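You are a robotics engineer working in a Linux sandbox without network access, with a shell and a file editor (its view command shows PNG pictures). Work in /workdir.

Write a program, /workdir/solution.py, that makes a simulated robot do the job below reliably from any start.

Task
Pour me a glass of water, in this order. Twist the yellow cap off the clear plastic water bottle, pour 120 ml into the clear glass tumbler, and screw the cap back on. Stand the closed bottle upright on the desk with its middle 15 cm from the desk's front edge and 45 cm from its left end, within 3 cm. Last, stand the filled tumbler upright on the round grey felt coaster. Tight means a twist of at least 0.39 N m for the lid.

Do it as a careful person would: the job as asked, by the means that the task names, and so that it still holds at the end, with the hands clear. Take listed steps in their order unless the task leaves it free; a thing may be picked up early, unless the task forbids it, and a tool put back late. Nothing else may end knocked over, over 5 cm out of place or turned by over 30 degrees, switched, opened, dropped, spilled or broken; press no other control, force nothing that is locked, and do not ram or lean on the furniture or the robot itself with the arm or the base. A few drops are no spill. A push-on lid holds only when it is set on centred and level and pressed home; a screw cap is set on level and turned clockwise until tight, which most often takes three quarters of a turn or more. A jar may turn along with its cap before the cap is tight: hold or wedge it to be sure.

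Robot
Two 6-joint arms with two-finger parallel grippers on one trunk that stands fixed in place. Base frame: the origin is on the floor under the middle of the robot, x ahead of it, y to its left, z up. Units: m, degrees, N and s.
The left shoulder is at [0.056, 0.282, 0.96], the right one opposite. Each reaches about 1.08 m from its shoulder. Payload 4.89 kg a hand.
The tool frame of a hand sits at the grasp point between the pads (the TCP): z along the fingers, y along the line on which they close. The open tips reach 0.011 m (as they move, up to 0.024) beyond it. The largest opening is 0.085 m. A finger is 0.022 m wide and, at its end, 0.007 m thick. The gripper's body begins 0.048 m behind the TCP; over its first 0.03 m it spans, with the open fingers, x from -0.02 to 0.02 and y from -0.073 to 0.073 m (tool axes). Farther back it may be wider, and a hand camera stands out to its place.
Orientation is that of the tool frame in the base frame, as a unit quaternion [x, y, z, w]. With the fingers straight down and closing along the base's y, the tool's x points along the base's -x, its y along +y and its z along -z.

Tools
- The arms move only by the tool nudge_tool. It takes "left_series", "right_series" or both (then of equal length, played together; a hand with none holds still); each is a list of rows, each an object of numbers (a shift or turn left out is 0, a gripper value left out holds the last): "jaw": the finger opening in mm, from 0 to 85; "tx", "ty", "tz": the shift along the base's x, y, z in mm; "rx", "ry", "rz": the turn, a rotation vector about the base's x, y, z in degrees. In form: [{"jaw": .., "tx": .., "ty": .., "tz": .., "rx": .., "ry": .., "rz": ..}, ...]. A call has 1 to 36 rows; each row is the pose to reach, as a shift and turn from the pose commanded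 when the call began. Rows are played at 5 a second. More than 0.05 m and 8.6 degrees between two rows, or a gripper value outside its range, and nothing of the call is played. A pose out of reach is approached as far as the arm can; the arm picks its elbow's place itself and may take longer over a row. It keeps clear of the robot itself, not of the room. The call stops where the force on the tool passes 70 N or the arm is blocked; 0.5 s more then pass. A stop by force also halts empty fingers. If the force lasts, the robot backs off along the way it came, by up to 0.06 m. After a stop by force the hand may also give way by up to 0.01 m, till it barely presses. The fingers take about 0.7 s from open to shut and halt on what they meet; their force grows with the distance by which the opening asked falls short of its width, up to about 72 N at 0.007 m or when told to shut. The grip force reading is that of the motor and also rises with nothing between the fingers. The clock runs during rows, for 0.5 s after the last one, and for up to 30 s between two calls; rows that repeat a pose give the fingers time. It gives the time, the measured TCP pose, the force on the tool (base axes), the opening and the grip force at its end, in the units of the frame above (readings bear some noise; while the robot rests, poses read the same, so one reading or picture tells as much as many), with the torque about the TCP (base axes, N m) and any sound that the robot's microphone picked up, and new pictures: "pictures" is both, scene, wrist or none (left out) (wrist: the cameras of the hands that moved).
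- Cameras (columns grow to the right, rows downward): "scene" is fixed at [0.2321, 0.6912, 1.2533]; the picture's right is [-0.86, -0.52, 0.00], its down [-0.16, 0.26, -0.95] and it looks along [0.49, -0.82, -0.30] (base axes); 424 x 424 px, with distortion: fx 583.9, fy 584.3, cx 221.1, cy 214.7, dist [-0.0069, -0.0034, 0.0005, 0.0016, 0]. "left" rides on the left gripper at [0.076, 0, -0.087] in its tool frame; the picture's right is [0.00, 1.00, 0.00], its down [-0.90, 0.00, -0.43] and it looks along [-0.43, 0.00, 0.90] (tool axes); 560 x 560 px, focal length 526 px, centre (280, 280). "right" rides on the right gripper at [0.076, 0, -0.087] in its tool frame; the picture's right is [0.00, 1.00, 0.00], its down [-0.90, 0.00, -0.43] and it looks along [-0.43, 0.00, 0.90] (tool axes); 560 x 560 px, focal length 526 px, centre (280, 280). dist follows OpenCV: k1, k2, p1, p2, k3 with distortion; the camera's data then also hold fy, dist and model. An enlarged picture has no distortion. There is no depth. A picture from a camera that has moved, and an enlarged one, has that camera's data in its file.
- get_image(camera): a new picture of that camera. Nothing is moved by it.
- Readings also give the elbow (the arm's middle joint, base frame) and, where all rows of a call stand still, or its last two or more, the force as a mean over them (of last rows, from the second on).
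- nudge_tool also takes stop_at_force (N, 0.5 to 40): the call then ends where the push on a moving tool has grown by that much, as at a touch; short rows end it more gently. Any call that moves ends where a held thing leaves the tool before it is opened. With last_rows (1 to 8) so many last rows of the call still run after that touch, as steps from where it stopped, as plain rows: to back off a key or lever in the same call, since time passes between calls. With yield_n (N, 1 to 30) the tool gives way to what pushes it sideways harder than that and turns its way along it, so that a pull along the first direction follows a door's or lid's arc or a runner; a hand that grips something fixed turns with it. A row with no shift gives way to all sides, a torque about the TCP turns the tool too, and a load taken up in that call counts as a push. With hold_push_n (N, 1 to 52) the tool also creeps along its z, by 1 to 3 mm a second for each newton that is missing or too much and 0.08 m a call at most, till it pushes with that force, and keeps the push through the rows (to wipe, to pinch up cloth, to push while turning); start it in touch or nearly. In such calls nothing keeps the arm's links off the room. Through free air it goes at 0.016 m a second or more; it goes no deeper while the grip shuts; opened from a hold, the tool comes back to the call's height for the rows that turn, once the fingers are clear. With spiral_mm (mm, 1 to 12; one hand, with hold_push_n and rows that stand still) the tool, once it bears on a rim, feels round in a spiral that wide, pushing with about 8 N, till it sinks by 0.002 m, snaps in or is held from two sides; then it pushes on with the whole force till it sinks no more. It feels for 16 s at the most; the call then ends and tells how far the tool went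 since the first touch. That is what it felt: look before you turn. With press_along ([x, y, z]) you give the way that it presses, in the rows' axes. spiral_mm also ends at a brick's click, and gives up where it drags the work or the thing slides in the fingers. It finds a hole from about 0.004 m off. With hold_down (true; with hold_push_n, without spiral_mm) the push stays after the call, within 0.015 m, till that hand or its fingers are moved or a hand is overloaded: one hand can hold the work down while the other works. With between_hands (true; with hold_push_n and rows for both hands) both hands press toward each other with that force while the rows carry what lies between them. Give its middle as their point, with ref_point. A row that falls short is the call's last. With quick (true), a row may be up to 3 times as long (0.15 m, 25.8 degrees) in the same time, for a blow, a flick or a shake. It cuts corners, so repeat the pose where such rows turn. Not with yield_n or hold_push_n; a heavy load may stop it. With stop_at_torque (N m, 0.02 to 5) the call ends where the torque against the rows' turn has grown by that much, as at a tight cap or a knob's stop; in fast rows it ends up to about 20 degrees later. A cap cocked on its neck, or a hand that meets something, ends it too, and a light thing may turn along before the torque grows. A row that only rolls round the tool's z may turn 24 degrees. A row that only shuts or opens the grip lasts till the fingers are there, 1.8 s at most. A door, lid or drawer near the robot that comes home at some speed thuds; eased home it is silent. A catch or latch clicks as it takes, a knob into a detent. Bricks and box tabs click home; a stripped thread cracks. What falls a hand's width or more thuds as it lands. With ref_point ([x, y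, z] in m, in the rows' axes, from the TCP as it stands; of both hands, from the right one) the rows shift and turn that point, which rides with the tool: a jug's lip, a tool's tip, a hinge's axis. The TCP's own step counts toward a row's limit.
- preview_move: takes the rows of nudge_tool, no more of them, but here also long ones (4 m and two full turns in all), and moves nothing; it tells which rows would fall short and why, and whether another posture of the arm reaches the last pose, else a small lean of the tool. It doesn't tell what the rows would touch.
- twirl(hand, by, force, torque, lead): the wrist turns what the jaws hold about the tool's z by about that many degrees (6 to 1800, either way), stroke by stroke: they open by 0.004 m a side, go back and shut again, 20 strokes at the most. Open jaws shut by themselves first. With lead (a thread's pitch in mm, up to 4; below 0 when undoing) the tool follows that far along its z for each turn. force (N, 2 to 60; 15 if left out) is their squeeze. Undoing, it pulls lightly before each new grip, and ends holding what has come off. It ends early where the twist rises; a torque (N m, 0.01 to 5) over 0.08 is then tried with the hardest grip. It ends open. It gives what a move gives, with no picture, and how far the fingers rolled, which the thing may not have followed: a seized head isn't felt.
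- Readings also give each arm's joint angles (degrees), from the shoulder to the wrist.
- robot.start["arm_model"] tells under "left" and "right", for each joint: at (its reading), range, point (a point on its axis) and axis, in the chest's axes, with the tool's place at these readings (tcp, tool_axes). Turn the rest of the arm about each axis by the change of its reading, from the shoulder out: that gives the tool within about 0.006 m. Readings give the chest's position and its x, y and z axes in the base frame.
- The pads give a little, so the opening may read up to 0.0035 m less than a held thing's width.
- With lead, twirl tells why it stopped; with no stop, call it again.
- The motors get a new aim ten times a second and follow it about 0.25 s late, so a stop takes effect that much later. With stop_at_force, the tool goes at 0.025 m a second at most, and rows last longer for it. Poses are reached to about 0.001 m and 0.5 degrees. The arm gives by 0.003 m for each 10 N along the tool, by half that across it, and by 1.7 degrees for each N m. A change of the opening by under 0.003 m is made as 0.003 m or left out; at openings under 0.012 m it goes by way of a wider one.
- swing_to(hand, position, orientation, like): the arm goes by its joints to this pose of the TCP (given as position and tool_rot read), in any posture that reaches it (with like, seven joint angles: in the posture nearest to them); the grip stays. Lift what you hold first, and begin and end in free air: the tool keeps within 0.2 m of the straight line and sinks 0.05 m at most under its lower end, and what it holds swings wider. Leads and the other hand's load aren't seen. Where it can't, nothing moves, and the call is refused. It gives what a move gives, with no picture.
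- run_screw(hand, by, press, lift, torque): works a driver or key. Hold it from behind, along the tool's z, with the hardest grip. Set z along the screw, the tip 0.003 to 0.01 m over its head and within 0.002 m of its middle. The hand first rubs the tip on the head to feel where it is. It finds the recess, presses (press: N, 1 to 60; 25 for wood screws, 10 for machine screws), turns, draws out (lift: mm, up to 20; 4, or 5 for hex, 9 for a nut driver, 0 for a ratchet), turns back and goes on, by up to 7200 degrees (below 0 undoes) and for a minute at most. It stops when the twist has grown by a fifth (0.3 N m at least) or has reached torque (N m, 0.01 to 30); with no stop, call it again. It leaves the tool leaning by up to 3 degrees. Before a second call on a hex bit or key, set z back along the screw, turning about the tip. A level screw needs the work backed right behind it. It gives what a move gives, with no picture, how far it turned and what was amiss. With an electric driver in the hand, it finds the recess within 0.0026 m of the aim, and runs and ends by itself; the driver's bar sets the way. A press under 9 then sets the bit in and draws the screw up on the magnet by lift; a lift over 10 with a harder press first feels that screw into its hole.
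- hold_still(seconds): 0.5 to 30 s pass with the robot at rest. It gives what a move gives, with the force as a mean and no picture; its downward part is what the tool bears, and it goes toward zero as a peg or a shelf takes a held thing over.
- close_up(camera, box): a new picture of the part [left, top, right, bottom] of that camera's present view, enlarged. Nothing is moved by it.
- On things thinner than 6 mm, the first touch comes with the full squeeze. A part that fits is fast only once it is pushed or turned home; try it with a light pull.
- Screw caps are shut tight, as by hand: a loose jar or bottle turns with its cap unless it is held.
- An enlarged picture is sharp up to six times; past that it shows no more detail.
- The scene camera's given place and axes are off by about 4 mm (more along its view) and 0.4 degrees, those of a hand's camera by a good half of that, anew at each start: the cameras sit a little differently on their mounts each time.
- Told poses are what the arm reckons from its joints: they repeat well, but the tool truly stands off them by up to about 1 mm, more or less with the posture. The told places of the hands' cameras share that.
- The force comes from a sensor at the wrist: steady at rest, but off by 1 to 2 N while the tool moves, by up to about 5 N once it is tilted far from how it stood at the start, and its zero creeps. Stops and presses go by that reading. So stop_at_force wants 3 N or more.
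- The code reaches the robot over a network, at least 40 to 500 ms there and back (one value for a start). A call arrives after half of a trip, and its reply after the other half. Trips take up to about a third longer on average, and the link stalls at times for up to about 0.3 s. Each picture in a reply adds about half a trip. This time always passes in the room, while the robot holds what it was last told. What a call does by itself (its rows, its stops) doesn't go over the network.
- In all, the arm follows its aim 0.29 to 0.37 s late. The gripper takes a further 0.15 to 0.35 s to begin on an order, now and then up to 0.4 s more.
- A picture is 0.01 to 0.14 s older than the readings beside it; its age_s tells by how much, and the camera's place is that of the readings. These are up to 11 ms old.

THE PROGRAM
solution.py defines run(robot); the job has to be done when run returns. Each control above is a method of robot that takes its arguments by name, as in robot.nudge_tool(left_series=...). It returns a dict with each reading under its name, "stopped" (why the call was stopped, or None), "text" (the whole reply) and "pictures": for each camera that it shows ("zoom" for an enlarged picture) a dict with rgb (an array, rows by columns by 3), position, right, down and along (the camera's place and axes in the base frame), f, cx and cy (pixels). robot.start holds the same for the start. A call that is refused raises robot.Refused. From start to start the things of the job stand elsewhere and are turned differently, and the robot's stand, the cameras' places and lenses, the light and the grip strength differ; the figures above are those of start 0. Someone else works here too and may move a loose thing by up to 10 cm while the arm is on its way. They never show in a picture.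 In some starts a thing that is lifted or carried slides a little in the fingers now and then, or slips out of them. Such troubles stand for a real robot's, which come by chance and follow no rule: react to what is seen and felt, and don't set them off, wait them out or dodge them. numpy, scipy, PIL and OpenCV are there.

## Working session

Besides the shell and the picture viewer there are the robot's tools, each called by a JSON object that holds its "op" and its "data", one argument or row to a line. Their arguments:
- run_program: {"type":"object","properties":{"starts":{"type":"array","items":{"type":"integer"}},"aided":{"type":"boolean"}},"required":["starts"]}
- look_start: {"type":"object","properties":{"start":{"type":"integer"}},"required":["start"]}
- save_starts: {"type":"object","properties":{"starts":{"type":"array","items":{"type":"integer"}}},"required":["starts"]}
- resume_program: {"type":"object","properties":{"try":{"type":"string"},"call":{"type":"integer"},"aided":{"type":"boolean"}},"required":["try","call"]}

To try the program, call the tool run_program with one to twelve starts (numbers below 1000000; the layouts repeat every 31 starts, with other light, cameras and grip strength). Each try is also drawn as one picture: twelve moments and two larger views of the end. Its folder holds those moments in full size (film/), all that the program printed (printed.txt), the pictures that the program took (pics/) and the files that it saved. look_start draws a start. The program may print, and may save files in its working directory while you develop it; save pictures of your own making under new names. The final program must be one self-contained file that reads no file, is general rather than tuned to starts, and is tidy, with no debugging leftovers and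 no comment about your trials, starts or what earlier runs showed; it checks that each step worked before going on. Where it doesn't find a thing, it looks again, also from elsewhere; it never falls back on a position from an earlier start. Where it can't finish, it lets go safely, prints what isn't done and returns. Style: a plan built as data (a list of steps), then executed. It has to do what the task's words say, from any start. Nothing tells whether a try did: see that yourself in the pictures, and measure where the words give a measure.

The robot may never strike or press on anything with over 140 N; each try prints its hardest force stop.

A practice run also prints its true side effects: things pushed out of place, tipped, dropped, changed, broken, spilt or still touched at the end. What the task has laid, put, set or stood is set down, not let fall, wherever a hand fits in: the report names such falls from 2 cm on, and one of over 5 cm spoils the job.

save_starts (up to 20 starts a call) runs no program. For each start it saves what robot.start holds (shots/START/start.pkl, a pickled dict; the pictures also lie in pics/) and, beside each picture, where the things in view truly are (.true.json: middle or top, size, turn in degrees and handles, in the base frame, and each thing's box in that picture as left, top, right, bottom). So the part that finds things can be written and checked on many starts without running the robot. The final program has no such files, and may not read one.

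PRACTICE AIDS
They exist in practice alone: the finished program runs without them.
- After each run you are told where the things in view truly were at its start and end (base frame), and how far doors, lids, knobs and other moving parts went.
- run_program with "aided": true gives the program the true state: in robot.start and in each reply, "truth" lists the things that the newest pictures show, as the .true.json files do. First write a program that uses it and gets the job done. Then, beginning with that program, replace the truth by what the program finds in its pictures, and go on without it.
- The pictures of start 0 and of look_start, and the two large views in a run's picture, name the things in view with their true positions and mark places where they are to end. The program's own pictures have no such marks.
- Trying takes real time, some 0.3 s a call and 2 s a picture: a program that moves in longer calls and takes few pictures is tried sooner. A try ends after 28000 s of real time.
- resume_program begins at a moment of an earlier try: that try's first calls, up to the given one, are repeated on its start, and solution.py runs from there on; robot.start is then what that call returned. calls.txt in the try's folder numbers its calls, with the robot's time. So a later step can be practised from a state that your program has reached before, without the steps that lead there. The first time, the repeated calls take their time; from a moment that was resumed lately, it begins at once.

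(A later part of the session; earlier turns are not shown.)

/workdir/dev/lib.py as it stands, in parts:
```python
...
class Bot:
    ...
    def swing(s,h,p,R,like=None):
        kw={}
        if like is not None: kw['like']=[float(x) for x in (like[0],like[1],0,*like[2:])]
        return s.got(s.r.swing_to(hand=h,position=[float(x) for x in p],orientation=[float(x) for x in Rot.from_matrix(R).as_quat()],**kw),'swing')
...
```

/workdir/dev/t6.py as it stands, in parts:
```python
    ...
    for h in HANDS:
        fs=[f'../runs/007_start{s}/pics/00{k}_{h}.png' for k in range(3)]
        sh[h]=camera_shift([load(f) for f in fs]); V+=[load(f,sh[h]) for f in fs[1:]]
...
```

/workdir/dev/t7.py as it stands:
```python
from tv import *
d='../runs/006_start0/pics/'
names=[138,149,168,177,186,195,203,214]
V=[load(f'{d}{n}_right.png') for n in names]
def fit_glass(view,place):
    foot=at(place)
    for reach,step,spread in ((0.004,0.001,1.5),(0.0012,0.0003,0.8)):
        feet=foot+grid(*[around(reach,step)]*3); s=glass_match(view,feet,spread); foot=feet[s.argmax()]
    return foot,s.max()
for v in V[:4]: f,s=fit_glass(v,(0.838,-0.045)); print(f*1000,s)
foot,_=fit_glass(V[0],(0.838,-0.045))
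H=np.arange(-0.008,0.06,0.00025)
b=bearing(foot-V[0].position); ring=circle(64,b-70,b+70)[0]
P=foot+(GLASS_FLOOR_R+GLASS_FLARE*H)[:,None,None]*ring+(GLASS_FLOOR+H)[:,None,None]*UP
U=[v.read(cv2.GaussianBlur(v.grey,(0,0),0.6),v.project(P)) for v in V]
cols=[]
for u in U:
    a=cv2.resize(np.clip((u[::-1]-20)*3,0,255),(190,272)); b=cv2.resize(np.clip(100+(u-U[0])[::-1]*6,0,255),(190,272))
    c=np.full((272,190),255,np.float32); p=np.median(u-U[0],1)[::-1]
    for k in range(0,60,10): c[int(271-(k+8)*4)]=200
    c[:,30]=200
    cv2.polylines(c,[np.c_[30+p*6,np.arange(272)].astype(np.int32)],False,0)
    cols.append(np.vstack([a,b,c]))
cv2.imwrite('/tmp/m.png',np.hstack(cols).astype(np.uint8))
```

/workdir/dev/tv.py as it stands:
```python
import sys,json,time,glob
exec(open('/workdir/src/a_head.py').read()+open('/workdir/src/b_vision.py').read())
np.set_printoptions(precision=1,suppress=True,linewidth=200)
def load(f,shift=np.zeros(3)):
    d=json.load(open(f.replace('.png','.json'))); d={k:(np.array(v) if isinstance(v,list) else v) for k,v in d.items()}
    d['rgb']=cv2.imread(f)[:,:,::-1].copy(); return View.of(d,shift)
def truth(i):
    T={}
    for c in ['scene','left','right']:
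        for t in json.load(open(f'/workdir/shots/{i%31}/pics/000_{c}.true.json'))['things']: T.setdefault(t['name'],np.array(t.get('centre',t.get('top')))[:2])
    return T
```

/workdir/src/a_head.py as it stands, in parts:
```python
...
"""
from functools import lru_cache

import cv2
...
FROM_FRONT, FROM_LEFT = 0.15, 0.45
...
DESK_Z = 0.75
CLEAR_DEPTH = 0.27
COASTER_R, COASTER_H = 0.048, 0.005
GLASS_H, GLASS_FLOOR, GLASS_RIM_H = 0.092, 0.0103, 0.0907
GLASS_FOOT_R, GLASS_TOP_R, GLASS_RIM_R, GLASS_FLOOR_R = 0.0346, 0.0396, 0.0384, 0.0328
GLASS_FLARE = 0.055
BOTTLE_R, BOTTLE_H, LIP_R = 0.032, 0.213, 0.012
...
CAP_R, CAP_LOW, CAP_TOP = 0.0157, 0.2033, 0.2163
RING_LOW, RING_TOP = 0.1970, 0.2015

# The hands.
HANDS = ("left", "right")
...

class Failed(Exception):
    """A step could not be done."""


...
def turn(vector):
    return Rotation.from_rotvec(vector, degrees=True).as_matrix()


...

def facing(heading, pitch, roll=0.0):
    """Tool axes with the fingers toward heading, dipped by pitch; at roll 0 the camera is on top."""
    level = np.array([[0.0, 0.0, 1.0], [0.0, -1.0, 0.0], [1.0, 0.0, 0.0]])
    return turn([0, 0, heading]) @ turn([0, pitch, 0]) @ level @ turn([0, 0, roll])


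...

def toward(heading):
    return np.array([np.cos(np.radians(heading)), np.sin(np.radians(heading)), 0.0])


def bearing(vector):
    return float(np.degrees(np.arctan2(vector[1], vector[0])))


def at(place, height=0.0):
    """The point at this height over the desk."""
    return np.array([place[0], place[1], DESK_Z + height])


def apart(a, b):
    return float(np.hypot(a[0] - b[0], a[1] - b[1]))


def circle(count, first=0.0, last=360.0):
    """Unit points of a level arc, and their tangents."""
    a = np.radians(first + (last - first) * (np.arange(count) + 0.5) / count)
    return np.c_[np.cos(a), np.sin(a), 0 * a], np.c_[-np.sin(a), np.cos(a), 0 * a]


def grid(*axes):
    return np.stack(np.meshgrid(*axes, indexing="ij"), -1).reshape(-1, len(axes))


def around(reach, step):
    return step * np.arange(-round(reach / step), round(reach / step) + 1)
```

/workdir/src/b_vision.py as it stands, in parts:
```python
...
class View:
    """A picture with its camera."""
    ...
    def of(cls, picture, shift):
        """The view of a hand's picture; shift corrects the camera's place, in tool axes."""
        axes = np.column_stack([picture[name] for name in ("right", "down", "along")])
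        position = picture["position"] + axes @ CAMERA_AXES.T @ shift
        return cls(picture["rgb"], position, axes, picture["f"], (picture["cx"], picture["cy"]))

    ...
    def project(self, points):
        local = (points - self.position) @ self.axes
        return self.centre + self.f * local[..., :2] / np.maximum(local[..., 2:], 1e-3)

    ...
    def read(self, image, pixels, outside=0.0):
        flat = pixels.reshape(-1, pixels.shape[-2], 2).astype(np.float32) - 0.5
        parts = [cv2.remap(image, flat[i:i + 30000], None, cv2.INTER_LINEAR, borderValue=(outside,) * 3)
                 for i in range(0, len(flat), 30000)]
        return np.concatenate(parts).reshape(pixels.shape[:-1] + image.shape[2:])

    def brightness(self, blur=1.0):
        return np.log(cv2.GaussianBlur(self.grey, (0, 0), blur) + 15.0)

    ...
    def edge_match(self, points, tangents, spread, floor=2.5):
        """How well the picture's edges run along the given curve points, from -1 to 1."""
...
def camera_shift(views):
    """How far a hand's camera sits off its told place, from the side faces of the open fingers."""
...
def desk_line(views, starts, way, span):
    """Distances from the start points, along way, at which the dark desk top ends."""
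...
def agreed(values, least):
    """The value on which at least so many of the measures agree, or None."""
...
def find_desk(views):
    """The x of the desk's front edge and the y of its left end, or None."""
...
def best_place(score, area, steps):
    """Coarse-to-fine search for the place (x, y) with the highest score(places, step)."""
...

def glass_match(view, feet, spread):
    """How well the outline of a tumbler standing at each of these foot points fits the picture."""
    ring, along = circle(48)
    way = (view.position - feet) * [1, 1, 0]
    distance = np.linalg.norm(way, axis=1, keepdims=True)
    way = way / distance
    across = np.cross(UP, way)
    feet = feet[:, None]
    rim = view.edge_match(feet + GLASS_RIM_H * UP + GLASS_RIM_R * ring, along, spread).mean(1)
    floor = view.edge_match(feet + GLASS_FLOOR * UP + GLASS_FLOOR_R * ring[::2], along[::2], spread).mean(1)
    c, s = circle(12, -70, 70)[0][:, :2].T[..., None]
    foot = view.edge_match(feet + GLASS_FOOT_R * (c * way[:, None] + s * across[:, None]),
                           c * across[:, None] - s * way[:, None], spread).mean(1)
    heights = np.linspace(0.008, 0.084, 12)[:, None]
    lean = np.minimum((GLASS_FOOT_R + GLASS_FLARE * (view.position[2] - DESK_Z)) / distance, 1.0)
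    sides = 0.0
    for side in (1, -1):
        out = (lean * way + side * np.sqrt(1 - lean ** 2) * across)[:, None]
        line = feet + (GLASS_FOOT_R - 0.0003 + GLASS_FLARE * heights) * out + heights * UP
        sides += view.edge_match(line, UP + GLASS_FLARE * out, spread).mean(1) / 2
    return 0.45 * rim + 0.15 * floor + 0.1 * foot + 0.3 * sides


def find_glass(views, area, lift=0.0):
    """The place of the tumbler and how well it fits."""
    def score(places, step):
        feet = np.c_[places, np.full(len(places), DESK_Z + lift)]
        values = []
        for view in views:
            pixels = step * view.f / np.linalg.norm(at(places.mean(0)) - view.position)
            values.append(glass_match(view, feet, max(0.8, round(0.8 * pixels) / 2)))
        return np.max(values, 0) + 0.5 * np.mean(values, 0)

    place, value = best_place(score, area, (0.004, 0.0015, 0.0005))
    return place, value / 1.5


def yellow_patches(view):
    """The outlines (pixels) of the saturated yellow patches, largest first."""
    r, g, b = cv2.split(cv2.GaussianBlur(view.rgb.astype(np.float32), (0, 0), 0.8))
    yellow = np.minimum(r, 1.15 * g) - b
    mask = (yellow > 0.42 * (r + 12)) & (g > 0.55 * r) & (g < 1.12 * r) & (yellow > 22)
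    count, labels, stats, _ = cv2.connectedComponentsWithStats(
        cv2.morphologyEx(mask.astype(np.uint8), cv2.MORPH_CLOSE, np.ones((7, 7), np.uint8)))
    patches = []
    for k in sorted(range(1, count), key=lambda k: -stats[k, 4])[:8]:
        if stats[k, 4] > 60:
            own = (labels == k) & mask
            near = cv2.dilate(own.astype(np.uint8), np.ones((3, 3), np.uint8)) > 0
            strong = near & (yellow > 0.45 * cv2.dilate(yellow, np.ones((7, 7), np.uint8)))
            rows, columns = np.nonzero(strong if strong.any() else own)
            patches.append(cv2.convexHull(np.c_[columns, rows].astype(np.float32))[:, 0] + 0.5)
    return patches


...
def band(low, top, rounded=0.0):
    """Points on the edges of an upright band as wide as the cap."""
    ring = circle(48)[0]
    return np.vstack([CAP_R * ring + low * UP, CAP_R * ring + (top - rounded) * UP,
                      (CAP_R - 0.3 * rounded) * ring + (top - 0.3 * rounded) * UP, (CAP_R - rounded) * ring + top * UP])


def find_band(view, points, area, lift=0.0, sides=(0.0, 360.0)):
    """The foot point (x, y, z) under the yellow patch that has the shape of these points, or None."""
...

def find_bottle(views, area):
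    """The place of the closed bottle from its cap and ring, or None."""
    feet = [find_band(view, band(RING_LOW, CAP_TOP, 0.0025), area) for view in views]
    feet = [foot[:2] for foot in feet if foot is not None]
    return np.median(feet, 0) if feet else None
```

View /tmp/m.png

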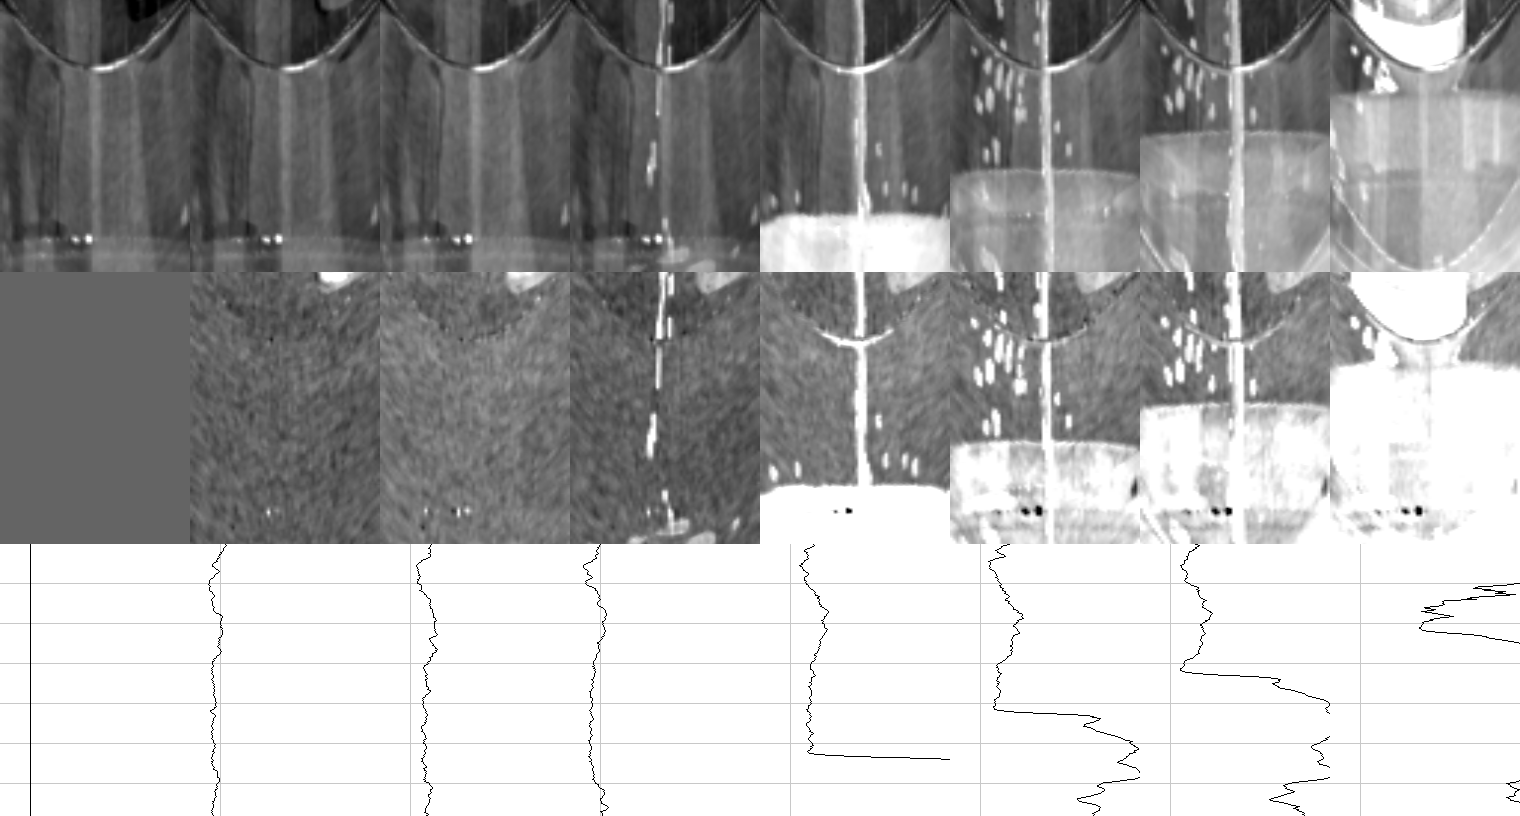

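```bash
cd /workdir/dev; cat > t7b.py <<'E'
exec(open('t7.py').read().split('H=np.arange')[0])
b=bearing(foot-V[0].position)
def arcs(v,h0):
    out=[]
    for name,(a0,a1) in (('far',(b-75,b+75)),('near',(b+105,b+255))):
        ring,al=circle(60,a0,a1)
        G=grid(np.arange(0.028,0.039,0.0002),h0+around(0.005,0.0001))
        P=foot+G[:,:1,None]*ring+(G[:,1:,None])*UP
        s=v.edge_match(P,al,0.7,5).mean(1); out.append(s); print('   ',name,G[s.argmax()]*1000,round(s.max(),2))
    s=out[0]+out[1]; print('    both',G[s.argmax()]*1000,round(s.max()/2,2))
for i,h in ((0,0.0103),(4,0.0103+0.0065),(5,0.0103+0.0175),(6,0.0103+0.027),(7,0.0103+0.0365)):
    print(names[i]); arcs(V[i],h)
v=V[7]; c=v.project(foot+0.045*UP).astype(int)
ims=[]
for i in (0,6,7):
    im=V[i].rgb[c[1]-110:c[1]+110,c[0]-80:c[0]+80][::-1,::-1]; ims.append(cv2.resize(np.clip(im*2.2,0,255).astype(np.uint8),None,fx=3.3,fy=3.3,interpolation=cv2.INTER_CUBIC))
cv2.imwrite('/tmp/m.png',np.hstack(ims)[:,:,::-1])
E
python3 t7b.py
```

```text
[837.  -48.3 749.3] 0.5404281020090212
[837.  -48.3 749.3] 0.4773145921295442
[836.7 -49.2 750.2] 0.4971270458354419
[836.7 -48.3 749.6] 0.4866667099964026
138
    far [28.2 15. ] 0.15
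    near [31.8  9.5] 0.39
    both [33.  10.8] 0.22
186
    far [31.6 17.6] 0.6
    near [35.4 12. ] 0.67
    both [36.6 13.4] 0.52
195
    far [32.  29.1] 0.32
    near [36.8 29.6] 0.26
    both [34.2 27.3] 0.24
203
    far [32.4 38.7] 0.31
    near [37.6 39.9] 0.31
    both [34.4 37.1] 0.25
214
    far [33.6 47.7] 0.26
    near [37.2 49.6] 0.21
    both [34.  47.4] 0.21
```

View /tmp/m.png

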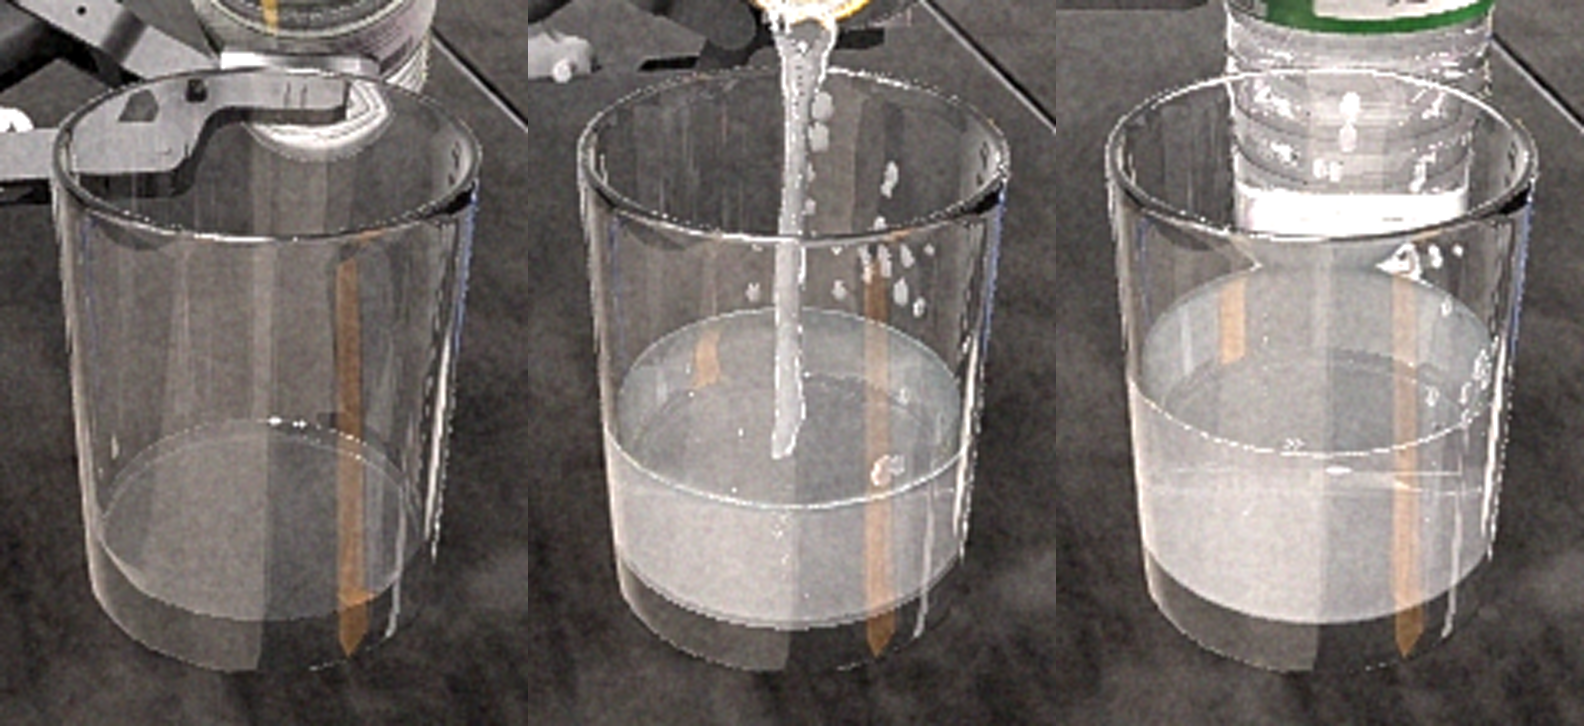

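```bash
cd /workdir/dev; cat > t9.py <<'E'
from tv import *
import pickle
src=open('../src/b_vision.py').read()
a=src.index('def glass_match'); b=src.index('def find_glass')
exec(src[a:b].replace('def glass_match','def parts').replace('return 0.45 * rim + 0.15 * floor + 0.1 * foot + 0.3 * sides','return np.c_[rim,floor,foot,sides]'))
np.set_printoptions(precision=2)
D={}
for s in [1, 2, 4, 7, 9, 12, 13, 14, 15, 17, 24, 30]:
    V=[]; T=truth(s)
    for h in HANDS:
        fs=[f'../runs/007_start{s}/pics/00{k}_{h}.png' for k in range(3)]
        sh=camera_shift([load(f) for f in fs]); V+=[load(f,sh) for f in fs[1:]]
    d=find_desk(V)
    P=grid(np.arange(d[0]+0.02,d[0]+0.46,0.004),np.arange(-0.62,0.62,0.004)); feet=np.c_[P,np.full(len(P),DESK_Z)]
    S=np.array([np.concatenate([parts(v,feet[i:i+4000],1.5) for i in range(0,len(P),4000)]) for v in V]).astype(np.float32)
    D[s]=(P,S,T)
pickle.dump(D,open('/tmp/g.pkl','wb'))
E
python3 t9.py; cat > t9b.py <<'E'
import pickle,numpy as np
np.set_printoptions(precision=2,suppress=True,linewidth=200)
D=pickle.load(open('/tmp/g.pkl','rb'))
def lin(S): return S@[.45,.15,.1,.3]
def geo(S): 
    r=np.maximum(S@[.65,.2,.15,0],0); return np.sqrt(r*np.maximum(S[...,3]+0.1,0))
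def mn(S):
    r=S@[.65,.2,.15,0]; return 0.5*np.minimum(r,S[...,3]+0.1)+0.5*lin(S)
for name,f in (('lin',lin),('geo',geo),('min',mn)):
  for cname,c in (('max+.5mean',lambda v:(v.max(0)+0.5*v.mean(0))/1.5),('top2',lambda v:np.sort(v,0)[-2:].mean(0)),('sum',lambda v:v.sum(0)/2)):
    out=[]
    for s,(P,S,T) in D.items():
        v=c(f(S)); dt=np.linalg.norm(P-T['tumbler'],axis=1); db=np.linalg.norm(P-T['water bottle'],axis=1)
        out.append((v[dt<0.008].max(),v[(dt>0.025)&(db>0.065)].max(),v[db<0.065].max()))
    out=np.array(out); print(name,cname); print(out.T,(out[:,0]/out[:,1]).min())
E
python3 t9b.py
```

```text
lin max+.5mean
[[0.41 0.37 0.38 0.31 0.35 0.27 0.41 0.39 0.33 0.42 0.4  0.32]
 [0.28 0.31 0.34 0.28 0.33 0.28 0.3  0.31 0.31 0.29 0.34 0.26]
 [0.37 0.3  0.32 0.27 0.31 0.33 0.28 0.33 0.33 0.32 0.3  0.32]] 0.9751284927357053
lin top2
[[0.45 0.4  0.43 0.28 0.39 0.32 0.47 0.4  0.37 0.48 0.45 0.33]
 [0.19 0.26 0.23 0.21 0.24 0.22 0.21 0.21 0.21 0.2  0.25 0.2 ]
 [0.27 0.23 0.26 0.26 0.29 0.23 0.25 0.24 0.25 0.3  0.28 0.29]] 1.314397146371945
lin sum
[[0.49 0.56 0.44 0.37 0.44 0.33 0.47 0.58 0.41 0.59 0.55 0.35]
 [0.2  0.26 0.23 0.24 0.25 0.19 0.21 0.21 0.21 0.2  0.26 0.26]
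 [0.27 0.26 0.29 0.26 0.36 0.23 0.26 0.26 0.25 0.33 0.35 0.29]] 1.3147547329347662
geo max+.5mean
[[0.46 0.43 0.43 0.35 0.41 0.32 0.47 0.44 0.38 0.48 0.45 0.37]
 [0.32 0.36 0.4  0.33 0.39 0.33 0.34 0.36 0.36 0.33 0.39 0.3 ]
 [0.42 0.36 0.37 0.32 0.36 0.39 0.33 0.39 0.39 0.38 0.36 0.38]] 0.9705498962290162
geo top2
[[0.5  0.46 0.48 0.33 0.44 0.37 0.51 0.47 0.43 0.55 0.51 0.39]
 [0.22 0.3  0.28 0.26 0.3  0.25 0.25 0.25 0.25 0.24 0.29 0.24]
 [0.32 0.28 0.3  0.3  0.35 0.28 0.3  0.28 0.3  0.36 0.34 0.35]] 1.253147113053473
geo sum
[[0.57 0.65 0.51 0.44 0.52 0.4  0.53 0.68 0.49 0.69 0.63 0.42]
 [0.25 0.3  0.28 0.31 0.31 0.25 0.25 0.25 0.25 0.24 0.31 0.32]
 [0.32 0.34 0.36 0.3  0.44 0.3  0.33 0.32 0.3  0.41 0.43 0.35]] 1.3195233545502316
min max+.5mean
[[0.4  0.33 0.37 0.3  0.34 0.27 0.39 0.39 0.32 0.42 0.4  0.29]
 [0.27 0.29 0.32 0.27 0.31 0.28 0.3  0.31 0.29 0.29 0.32 0.26]
 [0.35 0.27 0.29 0.25 0.3  0.31 0.26 0.3  0.29 0.3  0.27 0.28]] 0.9632260866432953
min top2
[[0.44 0.36 0.43 0.27 0.38 0.31 0.45 0.38 0.36 0.45 0.44 0.3 ]
 [0.18 0.22 0.22 0.19 0.23 0.2  0.21 0.21 0.19 0.2  0.24 0.18]
 [0.26 0.21 0.24 0.25 0.28 0.22 0.22 0.21 0.24 0.29 0.26 0.28]] 1.4043333307393133
min sum
[[0.48 0.51 0.44 0.34 0.42 0.32 0.45 0.54 0.4  0.58 0.53 0.33]
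 [0.18 0.22 0.22 0.23 0.24 0.2  0.21 0.21 0.19 0.2  0.24 0.22]
 [0.26 0.25 0.29 0.25 0.34 0.21 0.23 0.24 0.24 0.32 0.33 0.28]] 1.468977700597426
```

```bash
cd /workdir/src; python3 - <<'E'
s=open('a_head.py').read()
s=s.replace('''from functools import lru_cache
''','''from collections import namedtuple
from functools import lru_cache
''')
a=s.index('# The hands.'); b=s.index('class Failed')
s=s[:a]+'''SIZES = {"bottle": (BOTTLE_R, CAP_TOP), "tumbler": (GLASS_TOP_R, GLASS_H)}

# The arms. A pose is x, y, z, heading, dip and roll; at roll 0 the camera is on top.
BASES = {"left": np.array([0.06, 0.42, 0.96]), "right": np.array([0.06, -0.42, 0.96])}
SIDES = {"left": 1.0, "right": -1.0}
UPPER_ARM, FOREARM, WRIST_ASIDE, WRIST_LINK, HAND_LENGTH, REACH = 0.425, 0.392, 0.134, 0.1, 0.242, 0.803
CAMERA_AT = np.array([0.0757, 0.0, -0.0873])
CAMERA_AXES = np.array([[0.0, 1.0, 0.0], [-0.9028, 0.0, -0.43], [-0.43, 0.0, 0.9028]]).T
OPEN = 0.085
RESTS = {"left": (0.5, 0.33, 1.15, -5, 25, 0), "right": (0.5, -0.33, 1.15, 0, 90, 180)}
POSTURES = {"left": (0, 0, 0, 110, 20, -70, 0), "right": (0, 0, 0, 90, 90, 90, 0)}
LOOKOUTS = (
    {"left": ((0.52, 0.12, 1.15, 0, 30, 0), (0.52, 0.38, 1.15, 0, 30, 0)),
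     "right": ((0.68, -0.10, 1.2, 0, 90, 180), (0.68, -0.36, 1.2, 0, 90, 180))},
    {"left": ((0.62, 0.05, 1.1, -15, 25, 0), (0.64, 0.3, 1.1, -10, 25, 0)),
     "right": ((0.7, 0.0, 1.12, 20, 75, 180), (0.72, -0.25, 1.12, 0, 75, 180))},
)
TRAVEL, LIFT = 0.31, 0.02
CAP_GRIP_H, CAP_SEAT_H, CAP_WIDTH, THREAD_PITCH = 0.2275, 0.231, 0.0312, 0.003

# A grip's approach lists how far back, how high and how dipped the hand is at each look.
Grip = namedtuple("Grip", "hand thing height dip roll width approach")
BOTTLE_GRIP = Grip("left", "bottle", 0.09, 0, 0, 0.0632, ((0.17, TRAVEL, 15), (0.08, 0.15, 0), (0.0, 0.15, 0)))
GLASS_GRIP = Grip("right", "tumbler", 0.066, 42, 180, 0.0772, ((0.13, TRAVEL, 75), (0.1, 0.15, 50), (0.075, 0.07, 42)))
SPARE_GRIP = Grip("left", "tumbler", 0.062, 15, 0, 0.0768, ((0.2, TRAVEL, 25), (0.13, 0.15, 15), (0.075, 0.066, 15)))

UP = np.array([0.0, 0.0, 1.0])


'''+s[b:]
a=s.index('def facing'); b=s.index('def toward')
s=s[:a]+'''def axes_of(poses):
    return Rotation.from_euler("ZYZ", np.asarray(poses)[..., 3:] + [0, 90, 180], degrees=True).as_matrix()


def dense(path, step=0.02, swing=5.0):
    """The poses along a path, no farther apart than step and swing."""
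    path = np.array(path, float)
    poses = [path[:1]]
    for a, b in zip(path, path[1:]):
        count = max(np.linalg.norm((b - a)[:3]) / step, np.abs((b - a)[3:]).sum() / swing, 1)
        poses.append(np.linspace(a, b, int(np.ceil(count)) + 1)[1:])
    return np.vstack(poses)


def raised(pose, by):
    return np.add(pose, [0, 0, by, 0, 0, 0])


'''+s[b:]
open('a_head.py','w').write(s)

s=open('b_vision.py').read()
s=s.replace('''    return 0.45 * rim + 0.15 * floor + 0.1 * foot + 0.3 * sides
''','''    rings = 0.65 * rim + 0.2 * floor + 0.15 * foot
    return 0.35 * rings + 0.15 * sides + 0.5 * np.minimum(rings, sides + 0.1)
''')
a=s.index('def find_glass'); b=s.index('def yellow_patches')
s=s[:a]+'''def find_glass(views, area, bottle, lift=0.0):
    """The place of the tumbler, or None; the bottle's own outline is left out."""
    def score(places, step):
        feet = np.c_[places, np.full(len(places), DESK_Z + lift)]
        values = []
        for view in views:
            pixels = step * view.f / np.linalg.norm(at(places.mean(0)) - view.position)
            values.append(glass_match(view, feet, max(0.8, round(0.8 * pixels) / 2)))
        return np.sort(values, 0)[-2:].mean(0) * (np.linalg.norm(places - bottle, axis=1) > 0.065)

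    place, value = best_place(score, area, (0.004, 0.0015, 0.0005))
    note("glass", place, value)
    return place if value > 0.27 else None


def glass_foot(view, place):
    """The foot point at which the tumbler's outline fits this one picture best."""
    foot = at(place)
    for reach, step, spread in ((0.005, 0.001, 2.5), (0.0015, 0.0003, 1.0)):
        feet = foot + grid(*[around(reach, step)] * 3)
        foot = feet[glass_match(view, feet, spread).argmax()]
    return foot


'''+s[b:]
a=s.index('def find_bottle')
s=s[:a]+'''def find_bottle(views, area, closed):
    """The place of the bottle from its cap and ring, or from the ring alone, or None."""
    points = band(RING_LOW, CAP_TOP, 0.0025) if closed else band(RING_LOW, RING_TOP)
    feet = [find_band(view, points, area) for view in views]
    feet = [foot[:2] for foot in feet if foot is not None]
    return np.median(feet, 0) if feet else None


class Gauge:
    """Reads the tumbler's content off its far wall, where the water begins as a lighter haze."""

    LEVELS = np.arange(-0.005, 0.055, 0.0002)
    REFRACTION = 0.0015

    def __init__(self, view, foot, empty):
        way = bearing(foot - view.position)
        radii = GLASS_FLOOR_R - self.REFRACTION + GLASS_FLARE * self.LEVELS
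        self.foot = foot
        self.wall = (foot + radii[:, None, None] * circle(60, way - 55, way + 55)[0]
                     + (GLASS_FLOOR + self.LEVELS)[:, None, None] * UP)
        self.fit = glass_match(view, foot[None], 1.5)[0]
        self.blank = self.unroll(view) if empty else 0.0

    @staticmethod
    def volume(level):
        top = GLASS_FLOOR_R + GLASS_FLARE * level
        return 1e6 * np.pi * level * (GLASS_FLOOR_R ** 2 + GLASS_FLOOR_R * top + top ** 2) / 3

    def unroll(self, view):
        return view.read(view.brightness(0.8), view.project(self.wall))

    def in_place(self, view):
        return glass_match(view, self.foot[None], 1.5)[0] > 0.4 * self.fit

    def read(self, view, least):
        """The volume in the tumbler, known to be about least or more; None where no level shows."""
        step = np.r_[np.ones(8), 0, 0, 0, -np.ones(8)].astype(np.float32)[:, None] / 8
        drop = np.median(cv2.filter2D(self.unroll(view) - self.blank, -1, step), 1)
        volumes = self.volume(self.LEVELS)
        drop[volumes < max(least - 8.0, -2.0)] = 0.0
        best = drop.argmax()
        note("level", volumes[best], drop[best], np.sort(drop[np.abs(volumes - volumes[best]) > 8])[-1])
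        if drop[best] < 0.04:
            return None
        weights = np.maximum(drop - 0.6 * drop[best], 0) * (np.abs(volumes - volumes[best]) < 6)
        return float(np.average(volumes, weights=weights))
'''
open('b_vision.py','w').write(s)
E
cat > c_room.py <<'E'


# ---------------------------------------------------------------- finding room

def arm_balls(hand, poses, opening):
    """Balls that cover hand and forearm at each pose (middles, radii), and which poses the arm reaches.

    The left arm works with its wrist turned over, the right one as it starts."""
    poses, side = np.atleast_2d(poses), SIDES[hand]
    axes = axes_of(poses)
    z = axes[:, :, 2]
    wrist = poses[:, :3] - HAND_LENGTH * z - BASES[hand]
    plane = np.radians(arm_plane(hand, (wrist + BASES[hand]).T))
    out, normal = np.c_[np.cos(plane), np.sin(plane), 0 * plane], np.c_[-np.sin(plane), np.cos(plane), 0 * plane]
    link = side * np.cross(normal, z)
    bend = np.linalg.norm(link, axis=1)
    link /= bend[:, None]
    knuckle = wrist - WRIST_LINK * link + side * WRIST_ASIDE * normal
    span = np.linalg.norm(knuckle, axis=1)
    rise = np.arcsin(knuckle[:, 2] / span) + np.arccos(
        np.minimum((UPPER_ARM ** 2 + span ** 2 - FOREARM ** 2) / (2 * UPPER_ARM * span), 1.0))
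    elbow = UPPER_ARM * (np.cos(rise)[:, None] * out + np.sin(rise)[:, None] * UP)
    unrolled = (np.cross(link, z) * axes[:, :, 1]).sum(1) > np.cos(np.radians(172))
    half = opening / 2
    parts = np.array([(0, s * y, depth, r) for s in (1, -1) for y, depth, r in
                      ((half + 0.004, 0.004, 0.013), (half + 0.008, -0.022, 0.016), (half + 0.008, -0.055, 0.023))]
                     + [(0, 0, -0.09, 0.042), (0, 0, -0.135, 0.045), (0, 0, -0.185, 0.047), (0.076, 0, -0.1, 0.033)])
    joints = [wrist, wrist - WRIST_LINK * link] + [knuckle + k * (elbow - knuckle) for k in (0.0, 0.25, 0.5)]
    middles = np.concatenate([poses[:, None, :3] + parts[:, :3] @ axes.transpose(0, 2, 1),
                              BASES[hand] + np.stack(joints, 1)], 1)
    return middles, np.r_[parts[:, 3], [0.06] * 5], (span < REACH) & (span > 0.3) & (bend > 0.35) & unrolled


def arm_plane(hand, wrist):
    """The bearing of the upright plane in which the arm lies with its wrist at this place."""
    x, y = wrist[0] - BASES[hand][0], wrist[1] - BASES[hand][1]
    return np.degrees(np.arctan2(y, x) + SIDES[hand] * np.arcsin(WRIST_ASIDE / np.hypot(x, y)))


def arms_apart(left_poses, right_pose):
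    left, left_radii, _ = arm_balls("left", left_poses, BOTTLE_GRIP.width)
    right, right_radii, _ = arm_balls("right", right_pose, CAP_WIDTH)
    return (np.linalg.norm(left[:, :, None] - right[0], axis=-1) - left_radii[:, None] - right_radii).min()


def grip_pose(grip, place, heading):
    return np.r_[at(place, grip.height), heading, grip.dip, grip.roll]


def way_in(grip, place, heading):
    """The poses by which a hand comes to its grip, the grip's own last."""
    return [np.r_[at(place, height) - back * toward(heading), heading, dip, grip.roll]
            for back, height, dip in grip.approach] + [grip_pose(grip, place, heading)]


def cap_pose(place, height, roll, aside=0.0):
    """The right hand over the bottle; aside shifts it so that the neck comes under its camera."""
    pose = np.r_[at(place, height), arm_plane("right", place), 90.0, roll]
    pose[:3] -= aside * axes_of(pose)[:, 0]
    return pose


def pour_pose(place, heading, tilt):
    """The left hand's pose that tilts the bottle's lip over a tumbler, clear of its rim and of the desk."""
    c, s = np.cos(np.radians(tilt)), np.sin(np.radians(tilt))
    height = max(GLASS_H + 0.025, LIFT + BOTTLE_H * c + (BOTTLE_R - LIP_R) * s)
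    back = np.interp(tilt, (0, 30, 45, 55), (0.115, 0.06, 0.026, 0.012))
    pose = np.r_[at(place, height) + back * toward(heading + 90), heading, 0.0, tilt]
    pose[:3] -= axes_of(pose) @ [BOTTLE_H - BOTTLE_GRIP.height, LIP_R, 0.0]
    return pose


def watch_pose(place, heading, roll):
    """The right hand's pose that shows tumbler and bottle neck beside the cap that it holds."""
    sight = axes_of([0, 0, 0, heading, 24, roll])
    axes = sight @ turn([0, 12, 0])
    angles = Rotation.from_matrix(axes).as_euler("ZYZ", degrees=True) - [0, 90, 180]
    return np.r_[at(place, 0.068) - 0.28 * sight[:, 2] - axes @ CAMERA_AT, angles[:2], angles[2] % 360]


class Desk:
    """Where the things stand, and the moves that there is room for."""

    def __init__(self, front, left_end):
        self.front, self.left_end = front, left_end
        self.goal = (front + FROM_FRONT, left_end - FROM_LEFT)
        self.area = (front + 0.01, front + 0.48, -0.62, left_end)
        self.places = {}

    def spots(self, near):
        """Places on the desk's clear front strip, off the coaster, nearest first."""
        spots = grid(self.front + np.arange(0.055, 0.2, 0.035), np.arange(-0.3, self.left_end - 0.09, 0.04))
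        return sorted((tuple(spot) for spot in spots if self.bare(spot)), key=lambda spot: apart(spot, near))

    def bare(self, place):
        return (0.045 < place[0] - self.front < CLEAR_DEPTH - 0.05
                and apart(place, self.places["coaster"]) > COASTER_R + GLASS_FOOT_R + 0.015)

    def room(self, hand, poses, opening, *things):
        """The least gap between the arm and the desk or the given (thing, place); negative out of reach."""
        middles, radii, reached = arm_balls(hand, poses, opening)
        x, y, z = middles.transpose(2, 0, 1)
        clutter = np.interp(x - self.front, (CLEAR_DEPTH, CLEAR_DEPTH + 0.03, 0.45, 0.5), (0, 0.025, 0.025, 0.11))
        gaps = np.hypot(np.maximum(self.front - x, 0), np.maximum(z - DESK_Z - clutter, 0)) + 0.005
        for thing, place in things:
            radius, height = SIZES[thing]
            gaps = np.minimum(gaps, np.hypot(np.maximum(np.hypot(x - place[0], y - place[1]) - radius, 0),
                                             np.maximum(z - DESK_Z - height, 0)))
        return float((gaps - radii).min()) if reached.all() else -1.0

    @lru_cache(maxsize=None)
    def heading_at(self, grip, place, other):
        """The heading from which a hand best takes or leaves a thing at this place, or None."""
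        ahead = bearing(np.subtract(place, BASES[grip.hand][:2]))
        best, least = None, 0.008
        for offset in (0, -10, 10, -20, 20, -30, 30, -40, 40, -50, 50):
            room = min(self.room(grip.hand, dense(way_in(grip, place, ahead + offset), 0.03, 15), OPEN, other), 0.025)
            if room > least + 0.002:
                best, least = ahead + offset, room
            if least > 0.022:
                break
        return best

    def passable(self, grip, stops, other):
        """Whether a thing can be carried just over the desk through these (place, heading)."""
        poses = dense([raised(grip_pose(grip, *stop), LIFT) for stop in stops], 0.02, 8)
        gaps = np.linalg.norm(poses[:, :2] - other[1], axis=1) - BOTTLE_R - GLASS_TOP_R
        return gaps.min() > min(0.02, gaps[0] - 0.001) and self.room(grip.hand, poses, grip.width, other) > 0.008

    @lru_cache(maxsize=None)
    def route(self, grip, start, end, other, last_heading=None):
        """The (place, heading) stops by which a hand carries a thing past the other one, or None."""
        first = start, self.heading_at(grip, start, other)
        if first[1] is None or apart(end, other[1]) < 0.095:
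            return None
        last = end, self.heading_at(grip, end, other) if last_heading is None else last_heading
        if last[1] is None:
            return None
        if self.passable(grip, (first, last), other):
            return first, last
        for via in sorted(self.spots(start), key=lambda spot: apart(start, spot) + apart(spot, end))[:40]:
            middle = via, self.heading_at(grip, via, other) if apart(via, other[1]) > 0.095 else None
            if middle[1] is not None and self.passable(grip, (first, middle, last), other):
                return first, middle, last
        return None

    def carries(self, goals, grips):
        """The (grip, route) of each carry that takes the things to these (thing, place) in turn, or None."""
        places, carries = dict(self.places), []
        for thing, end in goals:
            if places[thing] == end:
                continue
            other = next((name, places[name]) for name in SIZES if name != thing)
            routes = ((grip, self.route(grip, places[thing], end, other)) for grip in grips if grip.thing == thing)
            carries.append(next(((grip, route) for grip, route in routes if route), None))
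            if carries[-1] is None:
                return None
            places[thing] = end
        return carries

    def carries_after_clearing(self, goals, grips, movable):
        """As carries, but if need be one of the movable things is first stood somewhere else."""
        firsts = [[]] + [[(thing, spot)] for thing in movable for spot in self.spots(self.places[thing])[::2]
                         if apart(spot, self.goal) > 0.06]
        found = (self.carries(first + goals, grips) for first in firsts)
        return next((carries for carries in found if carries is not None), None)

    @lru_cache(maxsize=None)
    def pour_setup(self, place, coaster):
        """The left hand's heading and the right hand's pose for a pour at this place, or None."""
        for heading in (-20, -10, -30, 0):
            tilting = np.array([pour_pose(place, heading, tilt) for tilt in range(0, 113, 8)])
            if (place[0] + 0.25 * toward(heading + 90)[0] > self.front + CLEAR_DEPTH
                    or self.room("left", tilting, BOTTLE_GRIP.width, ("tumbler", place)) < 0.006):
                continue
            for sight in (heading + 70, heading + 55, heading + 85):
                for roll in (270, 90):
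                    watch = watch_pose(place, sight, roll)
                    if (apart(at(place) + 0.07 * toward(sight), coaster) > 0.09
                            and self.room("right", [raised(watch, 0.15), watch], CAP_WIDTH) > 0.03
                            and arms_apart(tilting, watch) > 0.05):
                        return heading, watch
        return None

    def route_to_pour(self, station, place):
        heading = self.pour_setup(place, self.places["coaster"])[0]
        beside = tuple(pour_pose(place, heading, 0.0)[:2])
        return self.route(BOTTLE_GRIP, station, beside, ("tumbler", place), heading)

    @lru_cache(maxsize=None)
    def cap_reachable(self, place):
        poses = [cap_pose(place, TRAVEL, roll, 0.04) for roll in (90, 270)]
        return self.room("right", poses, OPEN) > 0

    def good_for_pour(self, place):
        """Whether the tumbler can be filled here and then be taken past the finished bottle."""
        coaster = self.places["coaster"]
        return bool(self.bare(place) and apart(place, self.goal) > 0.115 and self.pour_setup(place, coaster)
                    and self.route(GLASS_GRIP, place, coaster, ("bottle", self.goal)))

    def good_station(self, station, place):
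        """Whether the bottle can be opened and shut here with the tumbler at place."""
        return bool(self.bare(station) and apart(station, self.goal) > 0.055 and apart(station, place) > 0.115
                    and self.cap_reachable(station) and self.route_to_pour(station, place)
                    and self.route(BOTTLE_GRIP, station, self.goal, ("tumbler", place)))

    def arrangement(self, grips):
        """The carries after which the bottle can be opened and the tumbler filled, or None."""
        bottle, tumbler = self.places["bottle"], self.places["tumbler"]
        pairs = []
        for place in filter(self.good_for_pour, [tumbler] + self.spots(tumbler)):
            stations = [bottle] + self.spots(at(place) + 0.13 * toward(100))
            for station in islice((spot for spot in stations if self.good_station(spot, place)), 2):
                pairs.append([("tumbler", place), ("bottle", station)])
                for goals in (pairs[-1], pairs[-1][::-1]):
                    carries = self.carries(goals, grips)
                    if carries is not None:
                        return carries
            if len(pairs) > 12:
                break
        found = (self.carries_after_clearing(goals, grips, SIZES) for goals in pairs[::2])
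        return next((carries for carries in found if carries is not None), None)
E
sed -i 's/^from functools import lru_cache/from functools import lru_cache\nfrom itertools import islice/' a_head.py
cd ../dev; cat > tv.py <<'E'
import sys,json,time,glob
def note(*a): pass
exec(''.join(open(f).read() for f in sorted(glob.glob('/workdir/src/[a-e]_*.py'))))
np.set_printoptions(precision=1,suppress=True,linewidth=200)
def load(f,shift=np.zeros(3)):
    d=json.load(open(f.replace('.png','.json'))); d={k:(np.array(v) if isinstance(v,list) else v) for k,v in d.items()}
    d['rgb']=cv2.imread(f)[:,:,::-1].copy(); return View.of(d,shift)
def truth(i):
    T={}
    for c in ['scene','left','right']:
        for t in json.load(open(f'/workdir/shots/{i%31}/pics/000_{c}.true.json'))['things']: T.setdefault(t['name'],np.array(t.get('centre',t.get('top')))[:2])
    return T
E
python3 - <<'E'
import json
for i in (0,24):
  for c in ['scene','left','right']:
    d=json.load(open(f'/workdir/shots/{i}/pics/000_{c}.true.json')); print(i,c,[k for k in d],[(t['name'],t.get('centre',t.get('top'))) for t in d['things']])
E
cat t2.py | head -30
```

```text
0 scene ['time_s', 'things'] [('water bottle', [0.716, 0.21, 0.856]), ('tumbler', [0.838, -0.045, 0.796]), ('desk front strip', [0.81, -0.55, 0.75]), ('grey felt coaster', [0.885, -0.181, 0.752]), ('lid', [0.716, 0.21, 0.96])]
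0 left ['time_s', 'things'] [('water bottle', [0.716, 0.21, 0.856]), ('tumbler', [0.838, -0.045, 0.796]), ('desk front strip', [0.81, -0.55, 0.75]), ('grey felt coaster', [0.885, -0.181, 0.752]), ('lid', [0.716, 0.21, 0.96])]
0 right ['time_s', 'things'] [('water bottle', [0.716, 0.21, 0.856]), ('tumbler', [0.838, -0.045, 0.796]), ('desk front strip', [0.81, -0.55, 0.75]), ('grey felt coaster', [0.885, -0.181, 0.752]), ('lid', [0.716, 0.21, 0.96])]
24 scene ['time_s', 'things'] [('water bottle', [0.725, 0.148, 0.856]), ('tumbler', [0.946, 0.218, 0.796]), ('grey felt coaster', [0.735, -0.217, 0.752]), ('lid', [0.725, 0.148, 0.96])]
24 left ['time_s', 'things'] [('water bottle', [0.725, 0.148, 0.856]), ('tumbler', [0.946, 0.218, 0.796]), ('grey felt coaster', [0.735, -0.217, 0.752]), ('lid', [0.725, 0.148, 0.96])]
24 right ['time_s', 'things'] [('water bottle', [0.725, 0.148, 0.856]), ('tumbler', [0.946, 0.218, 0.796]), ('grey felt coaster', [0.735, -0.217, 0.752]), ('lid', [0.725, 0.148, 0.96])]
from vis import *
import glob
TT={0:(0.838,-0.045),9:(0.904,-0.194),15:(0.99,-0.029),14:(0.89,-0.104)}
a=np.linspace(0,2*np.pi,120,endpoint=False); U=np.c_[np.cos(a),np.sin(a),0*a]; Tn=np.c_[-np.sin(a),np.cos(a),0*a]
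rows=[]
for s,T in TT.items():
  row=[]
  for f in sorted(glob.glob(f'../runs/008_start{s}/pics/*zoom.png')):
    c=load(f); F=field(c,1.0,0.7)
    g=np.arange(-6,6.1,0.5)/1000; D=np.stack(np.meshgrid(g,g,g,indexing='ij'),-1).reshape(-1,1,3)
    P=np.r_[np.r_[T,0.839]+0.0395*U,np.r_[T,0.757]+0.032*U,np.r_[T,0.75]+0.0355*U]
    S=sc(c,F,P+D,np.r_[Tn,Tn,Tn]).mean(1); d=D[S.argmax(),0]; print(s,f[-12:],d*1000,S.max())
    rs=np.arange(26,44,0.2)/1000; zs=np.arange(745,850,0.2)/1000
    M=np.array([sc(c,F,np.r_[T,z]+d+rs[:,None,None]*U,Tn).mean(1) for z in zs])
    row.append(M)
  rows+=row
A=np.mean(rows,0)
im=np.hstack([np.clip(m*400,0,255) for m in rows+[A*1.5]]).astype(np.uint8)[::-1]
cv2.imwrite('/tmp/a.png',im)
from scipy.ndimage import maximum_filter
for i,j in zip(*np.where((A==maximum_filter(A,7))&(A>0.15))): print(round(zs[i],4),round(rs[j],4),A[i,j].round(2))
```

```bash
cd /workdir/dev; cat > p1.py <<'E'
from tv import *
np.set_printoptions(precision=3)
GR=(BOTTLE_GRIP,GLASS_GRIP,SPARE_GRIP)
def desk_of(i):
    T=truth(i)
    if 'desk front strip' in T: return T['desk front strip'][0]-0.13, T['desk front strip'][1]+1.1
    V=[load(f'/workdir/shots/{i}/pics/000_{h}.png') for h in HANDS]
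    ys=np.arange(-0.5,0.5,0.01); back=agreed(desk_line(V,np.c_[0*ys+0.9,ys,0*ys+DESK_Z],np.array([-1.0,0,0]),0.45),15)
    return round((0.9-back-0.63)/0.05)*0.05+0.63, None
def show(cs): return 'NONE' if cs is None else ' | '.join(f"{g.hand[0]}:{g.thing[0]} "+'>'.join(f"({p[0]:.2f},{p[1]:.2f};{h:.0f})" for p,h in r) for g,r in cs)
if __name__=='__main__':
  for i in range(31):
    T=truth(i); f,l=desk_of(i)
    if len({'water bottle','tumbler','grey felt coaster'}-set(T)): print(i,'missing',T.keys()); continue
    for le in ([l] if l else [0.45,0.55]):
        d=Desk(f,le); d.places={'bottle':tuple(T['water bottle']),'tumbler':tuple(T['tumbler']),'coaster':tuple(T['grey felt coaster'])}
        t=time.time(); cs=d.arrangement(GR)
        print(i,f'{f:.2f} {le:.2f}','B',T['water bottle'],'T',T['tumbler'],'C',T['grey felt coaster'],f'{time.time()-t:.1f}s',show(cs))
E
python3 p1.py
```

```text
0 0.68 0.55 B [0.716 0.21 ] T [ 0.838 -0.045] C [ 0.885 -0.181] 0.0s l:b (0.72,0.21;-18)>(0.74,0.06;-28)
1 0.68 0.50 B [0.867 0.39 ] T [ 0.826 -0.051] C [ 0.792 -0.345] 0.0s r:t (0.83,-0.05;26)>(0.88,-0.06;24) | l:b (0.87,0.39;-2)>(0.74,0.06;-28)Traceback (most recent call last):
  File "/workdir/dev/p1.py", line 13, in <module>
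    T=truth(i); f,l=desk_of(i)
                    ~~~~~~~^^^
  File "/workdir/dev/p1.py", line 7, in desk_of
    V=[load(f'/workdir/shots/{i}/pics/000_{h}.png') for h in HANDS]
                                                             ^^^^^
NameError: name 'HANDS' is not defined
```

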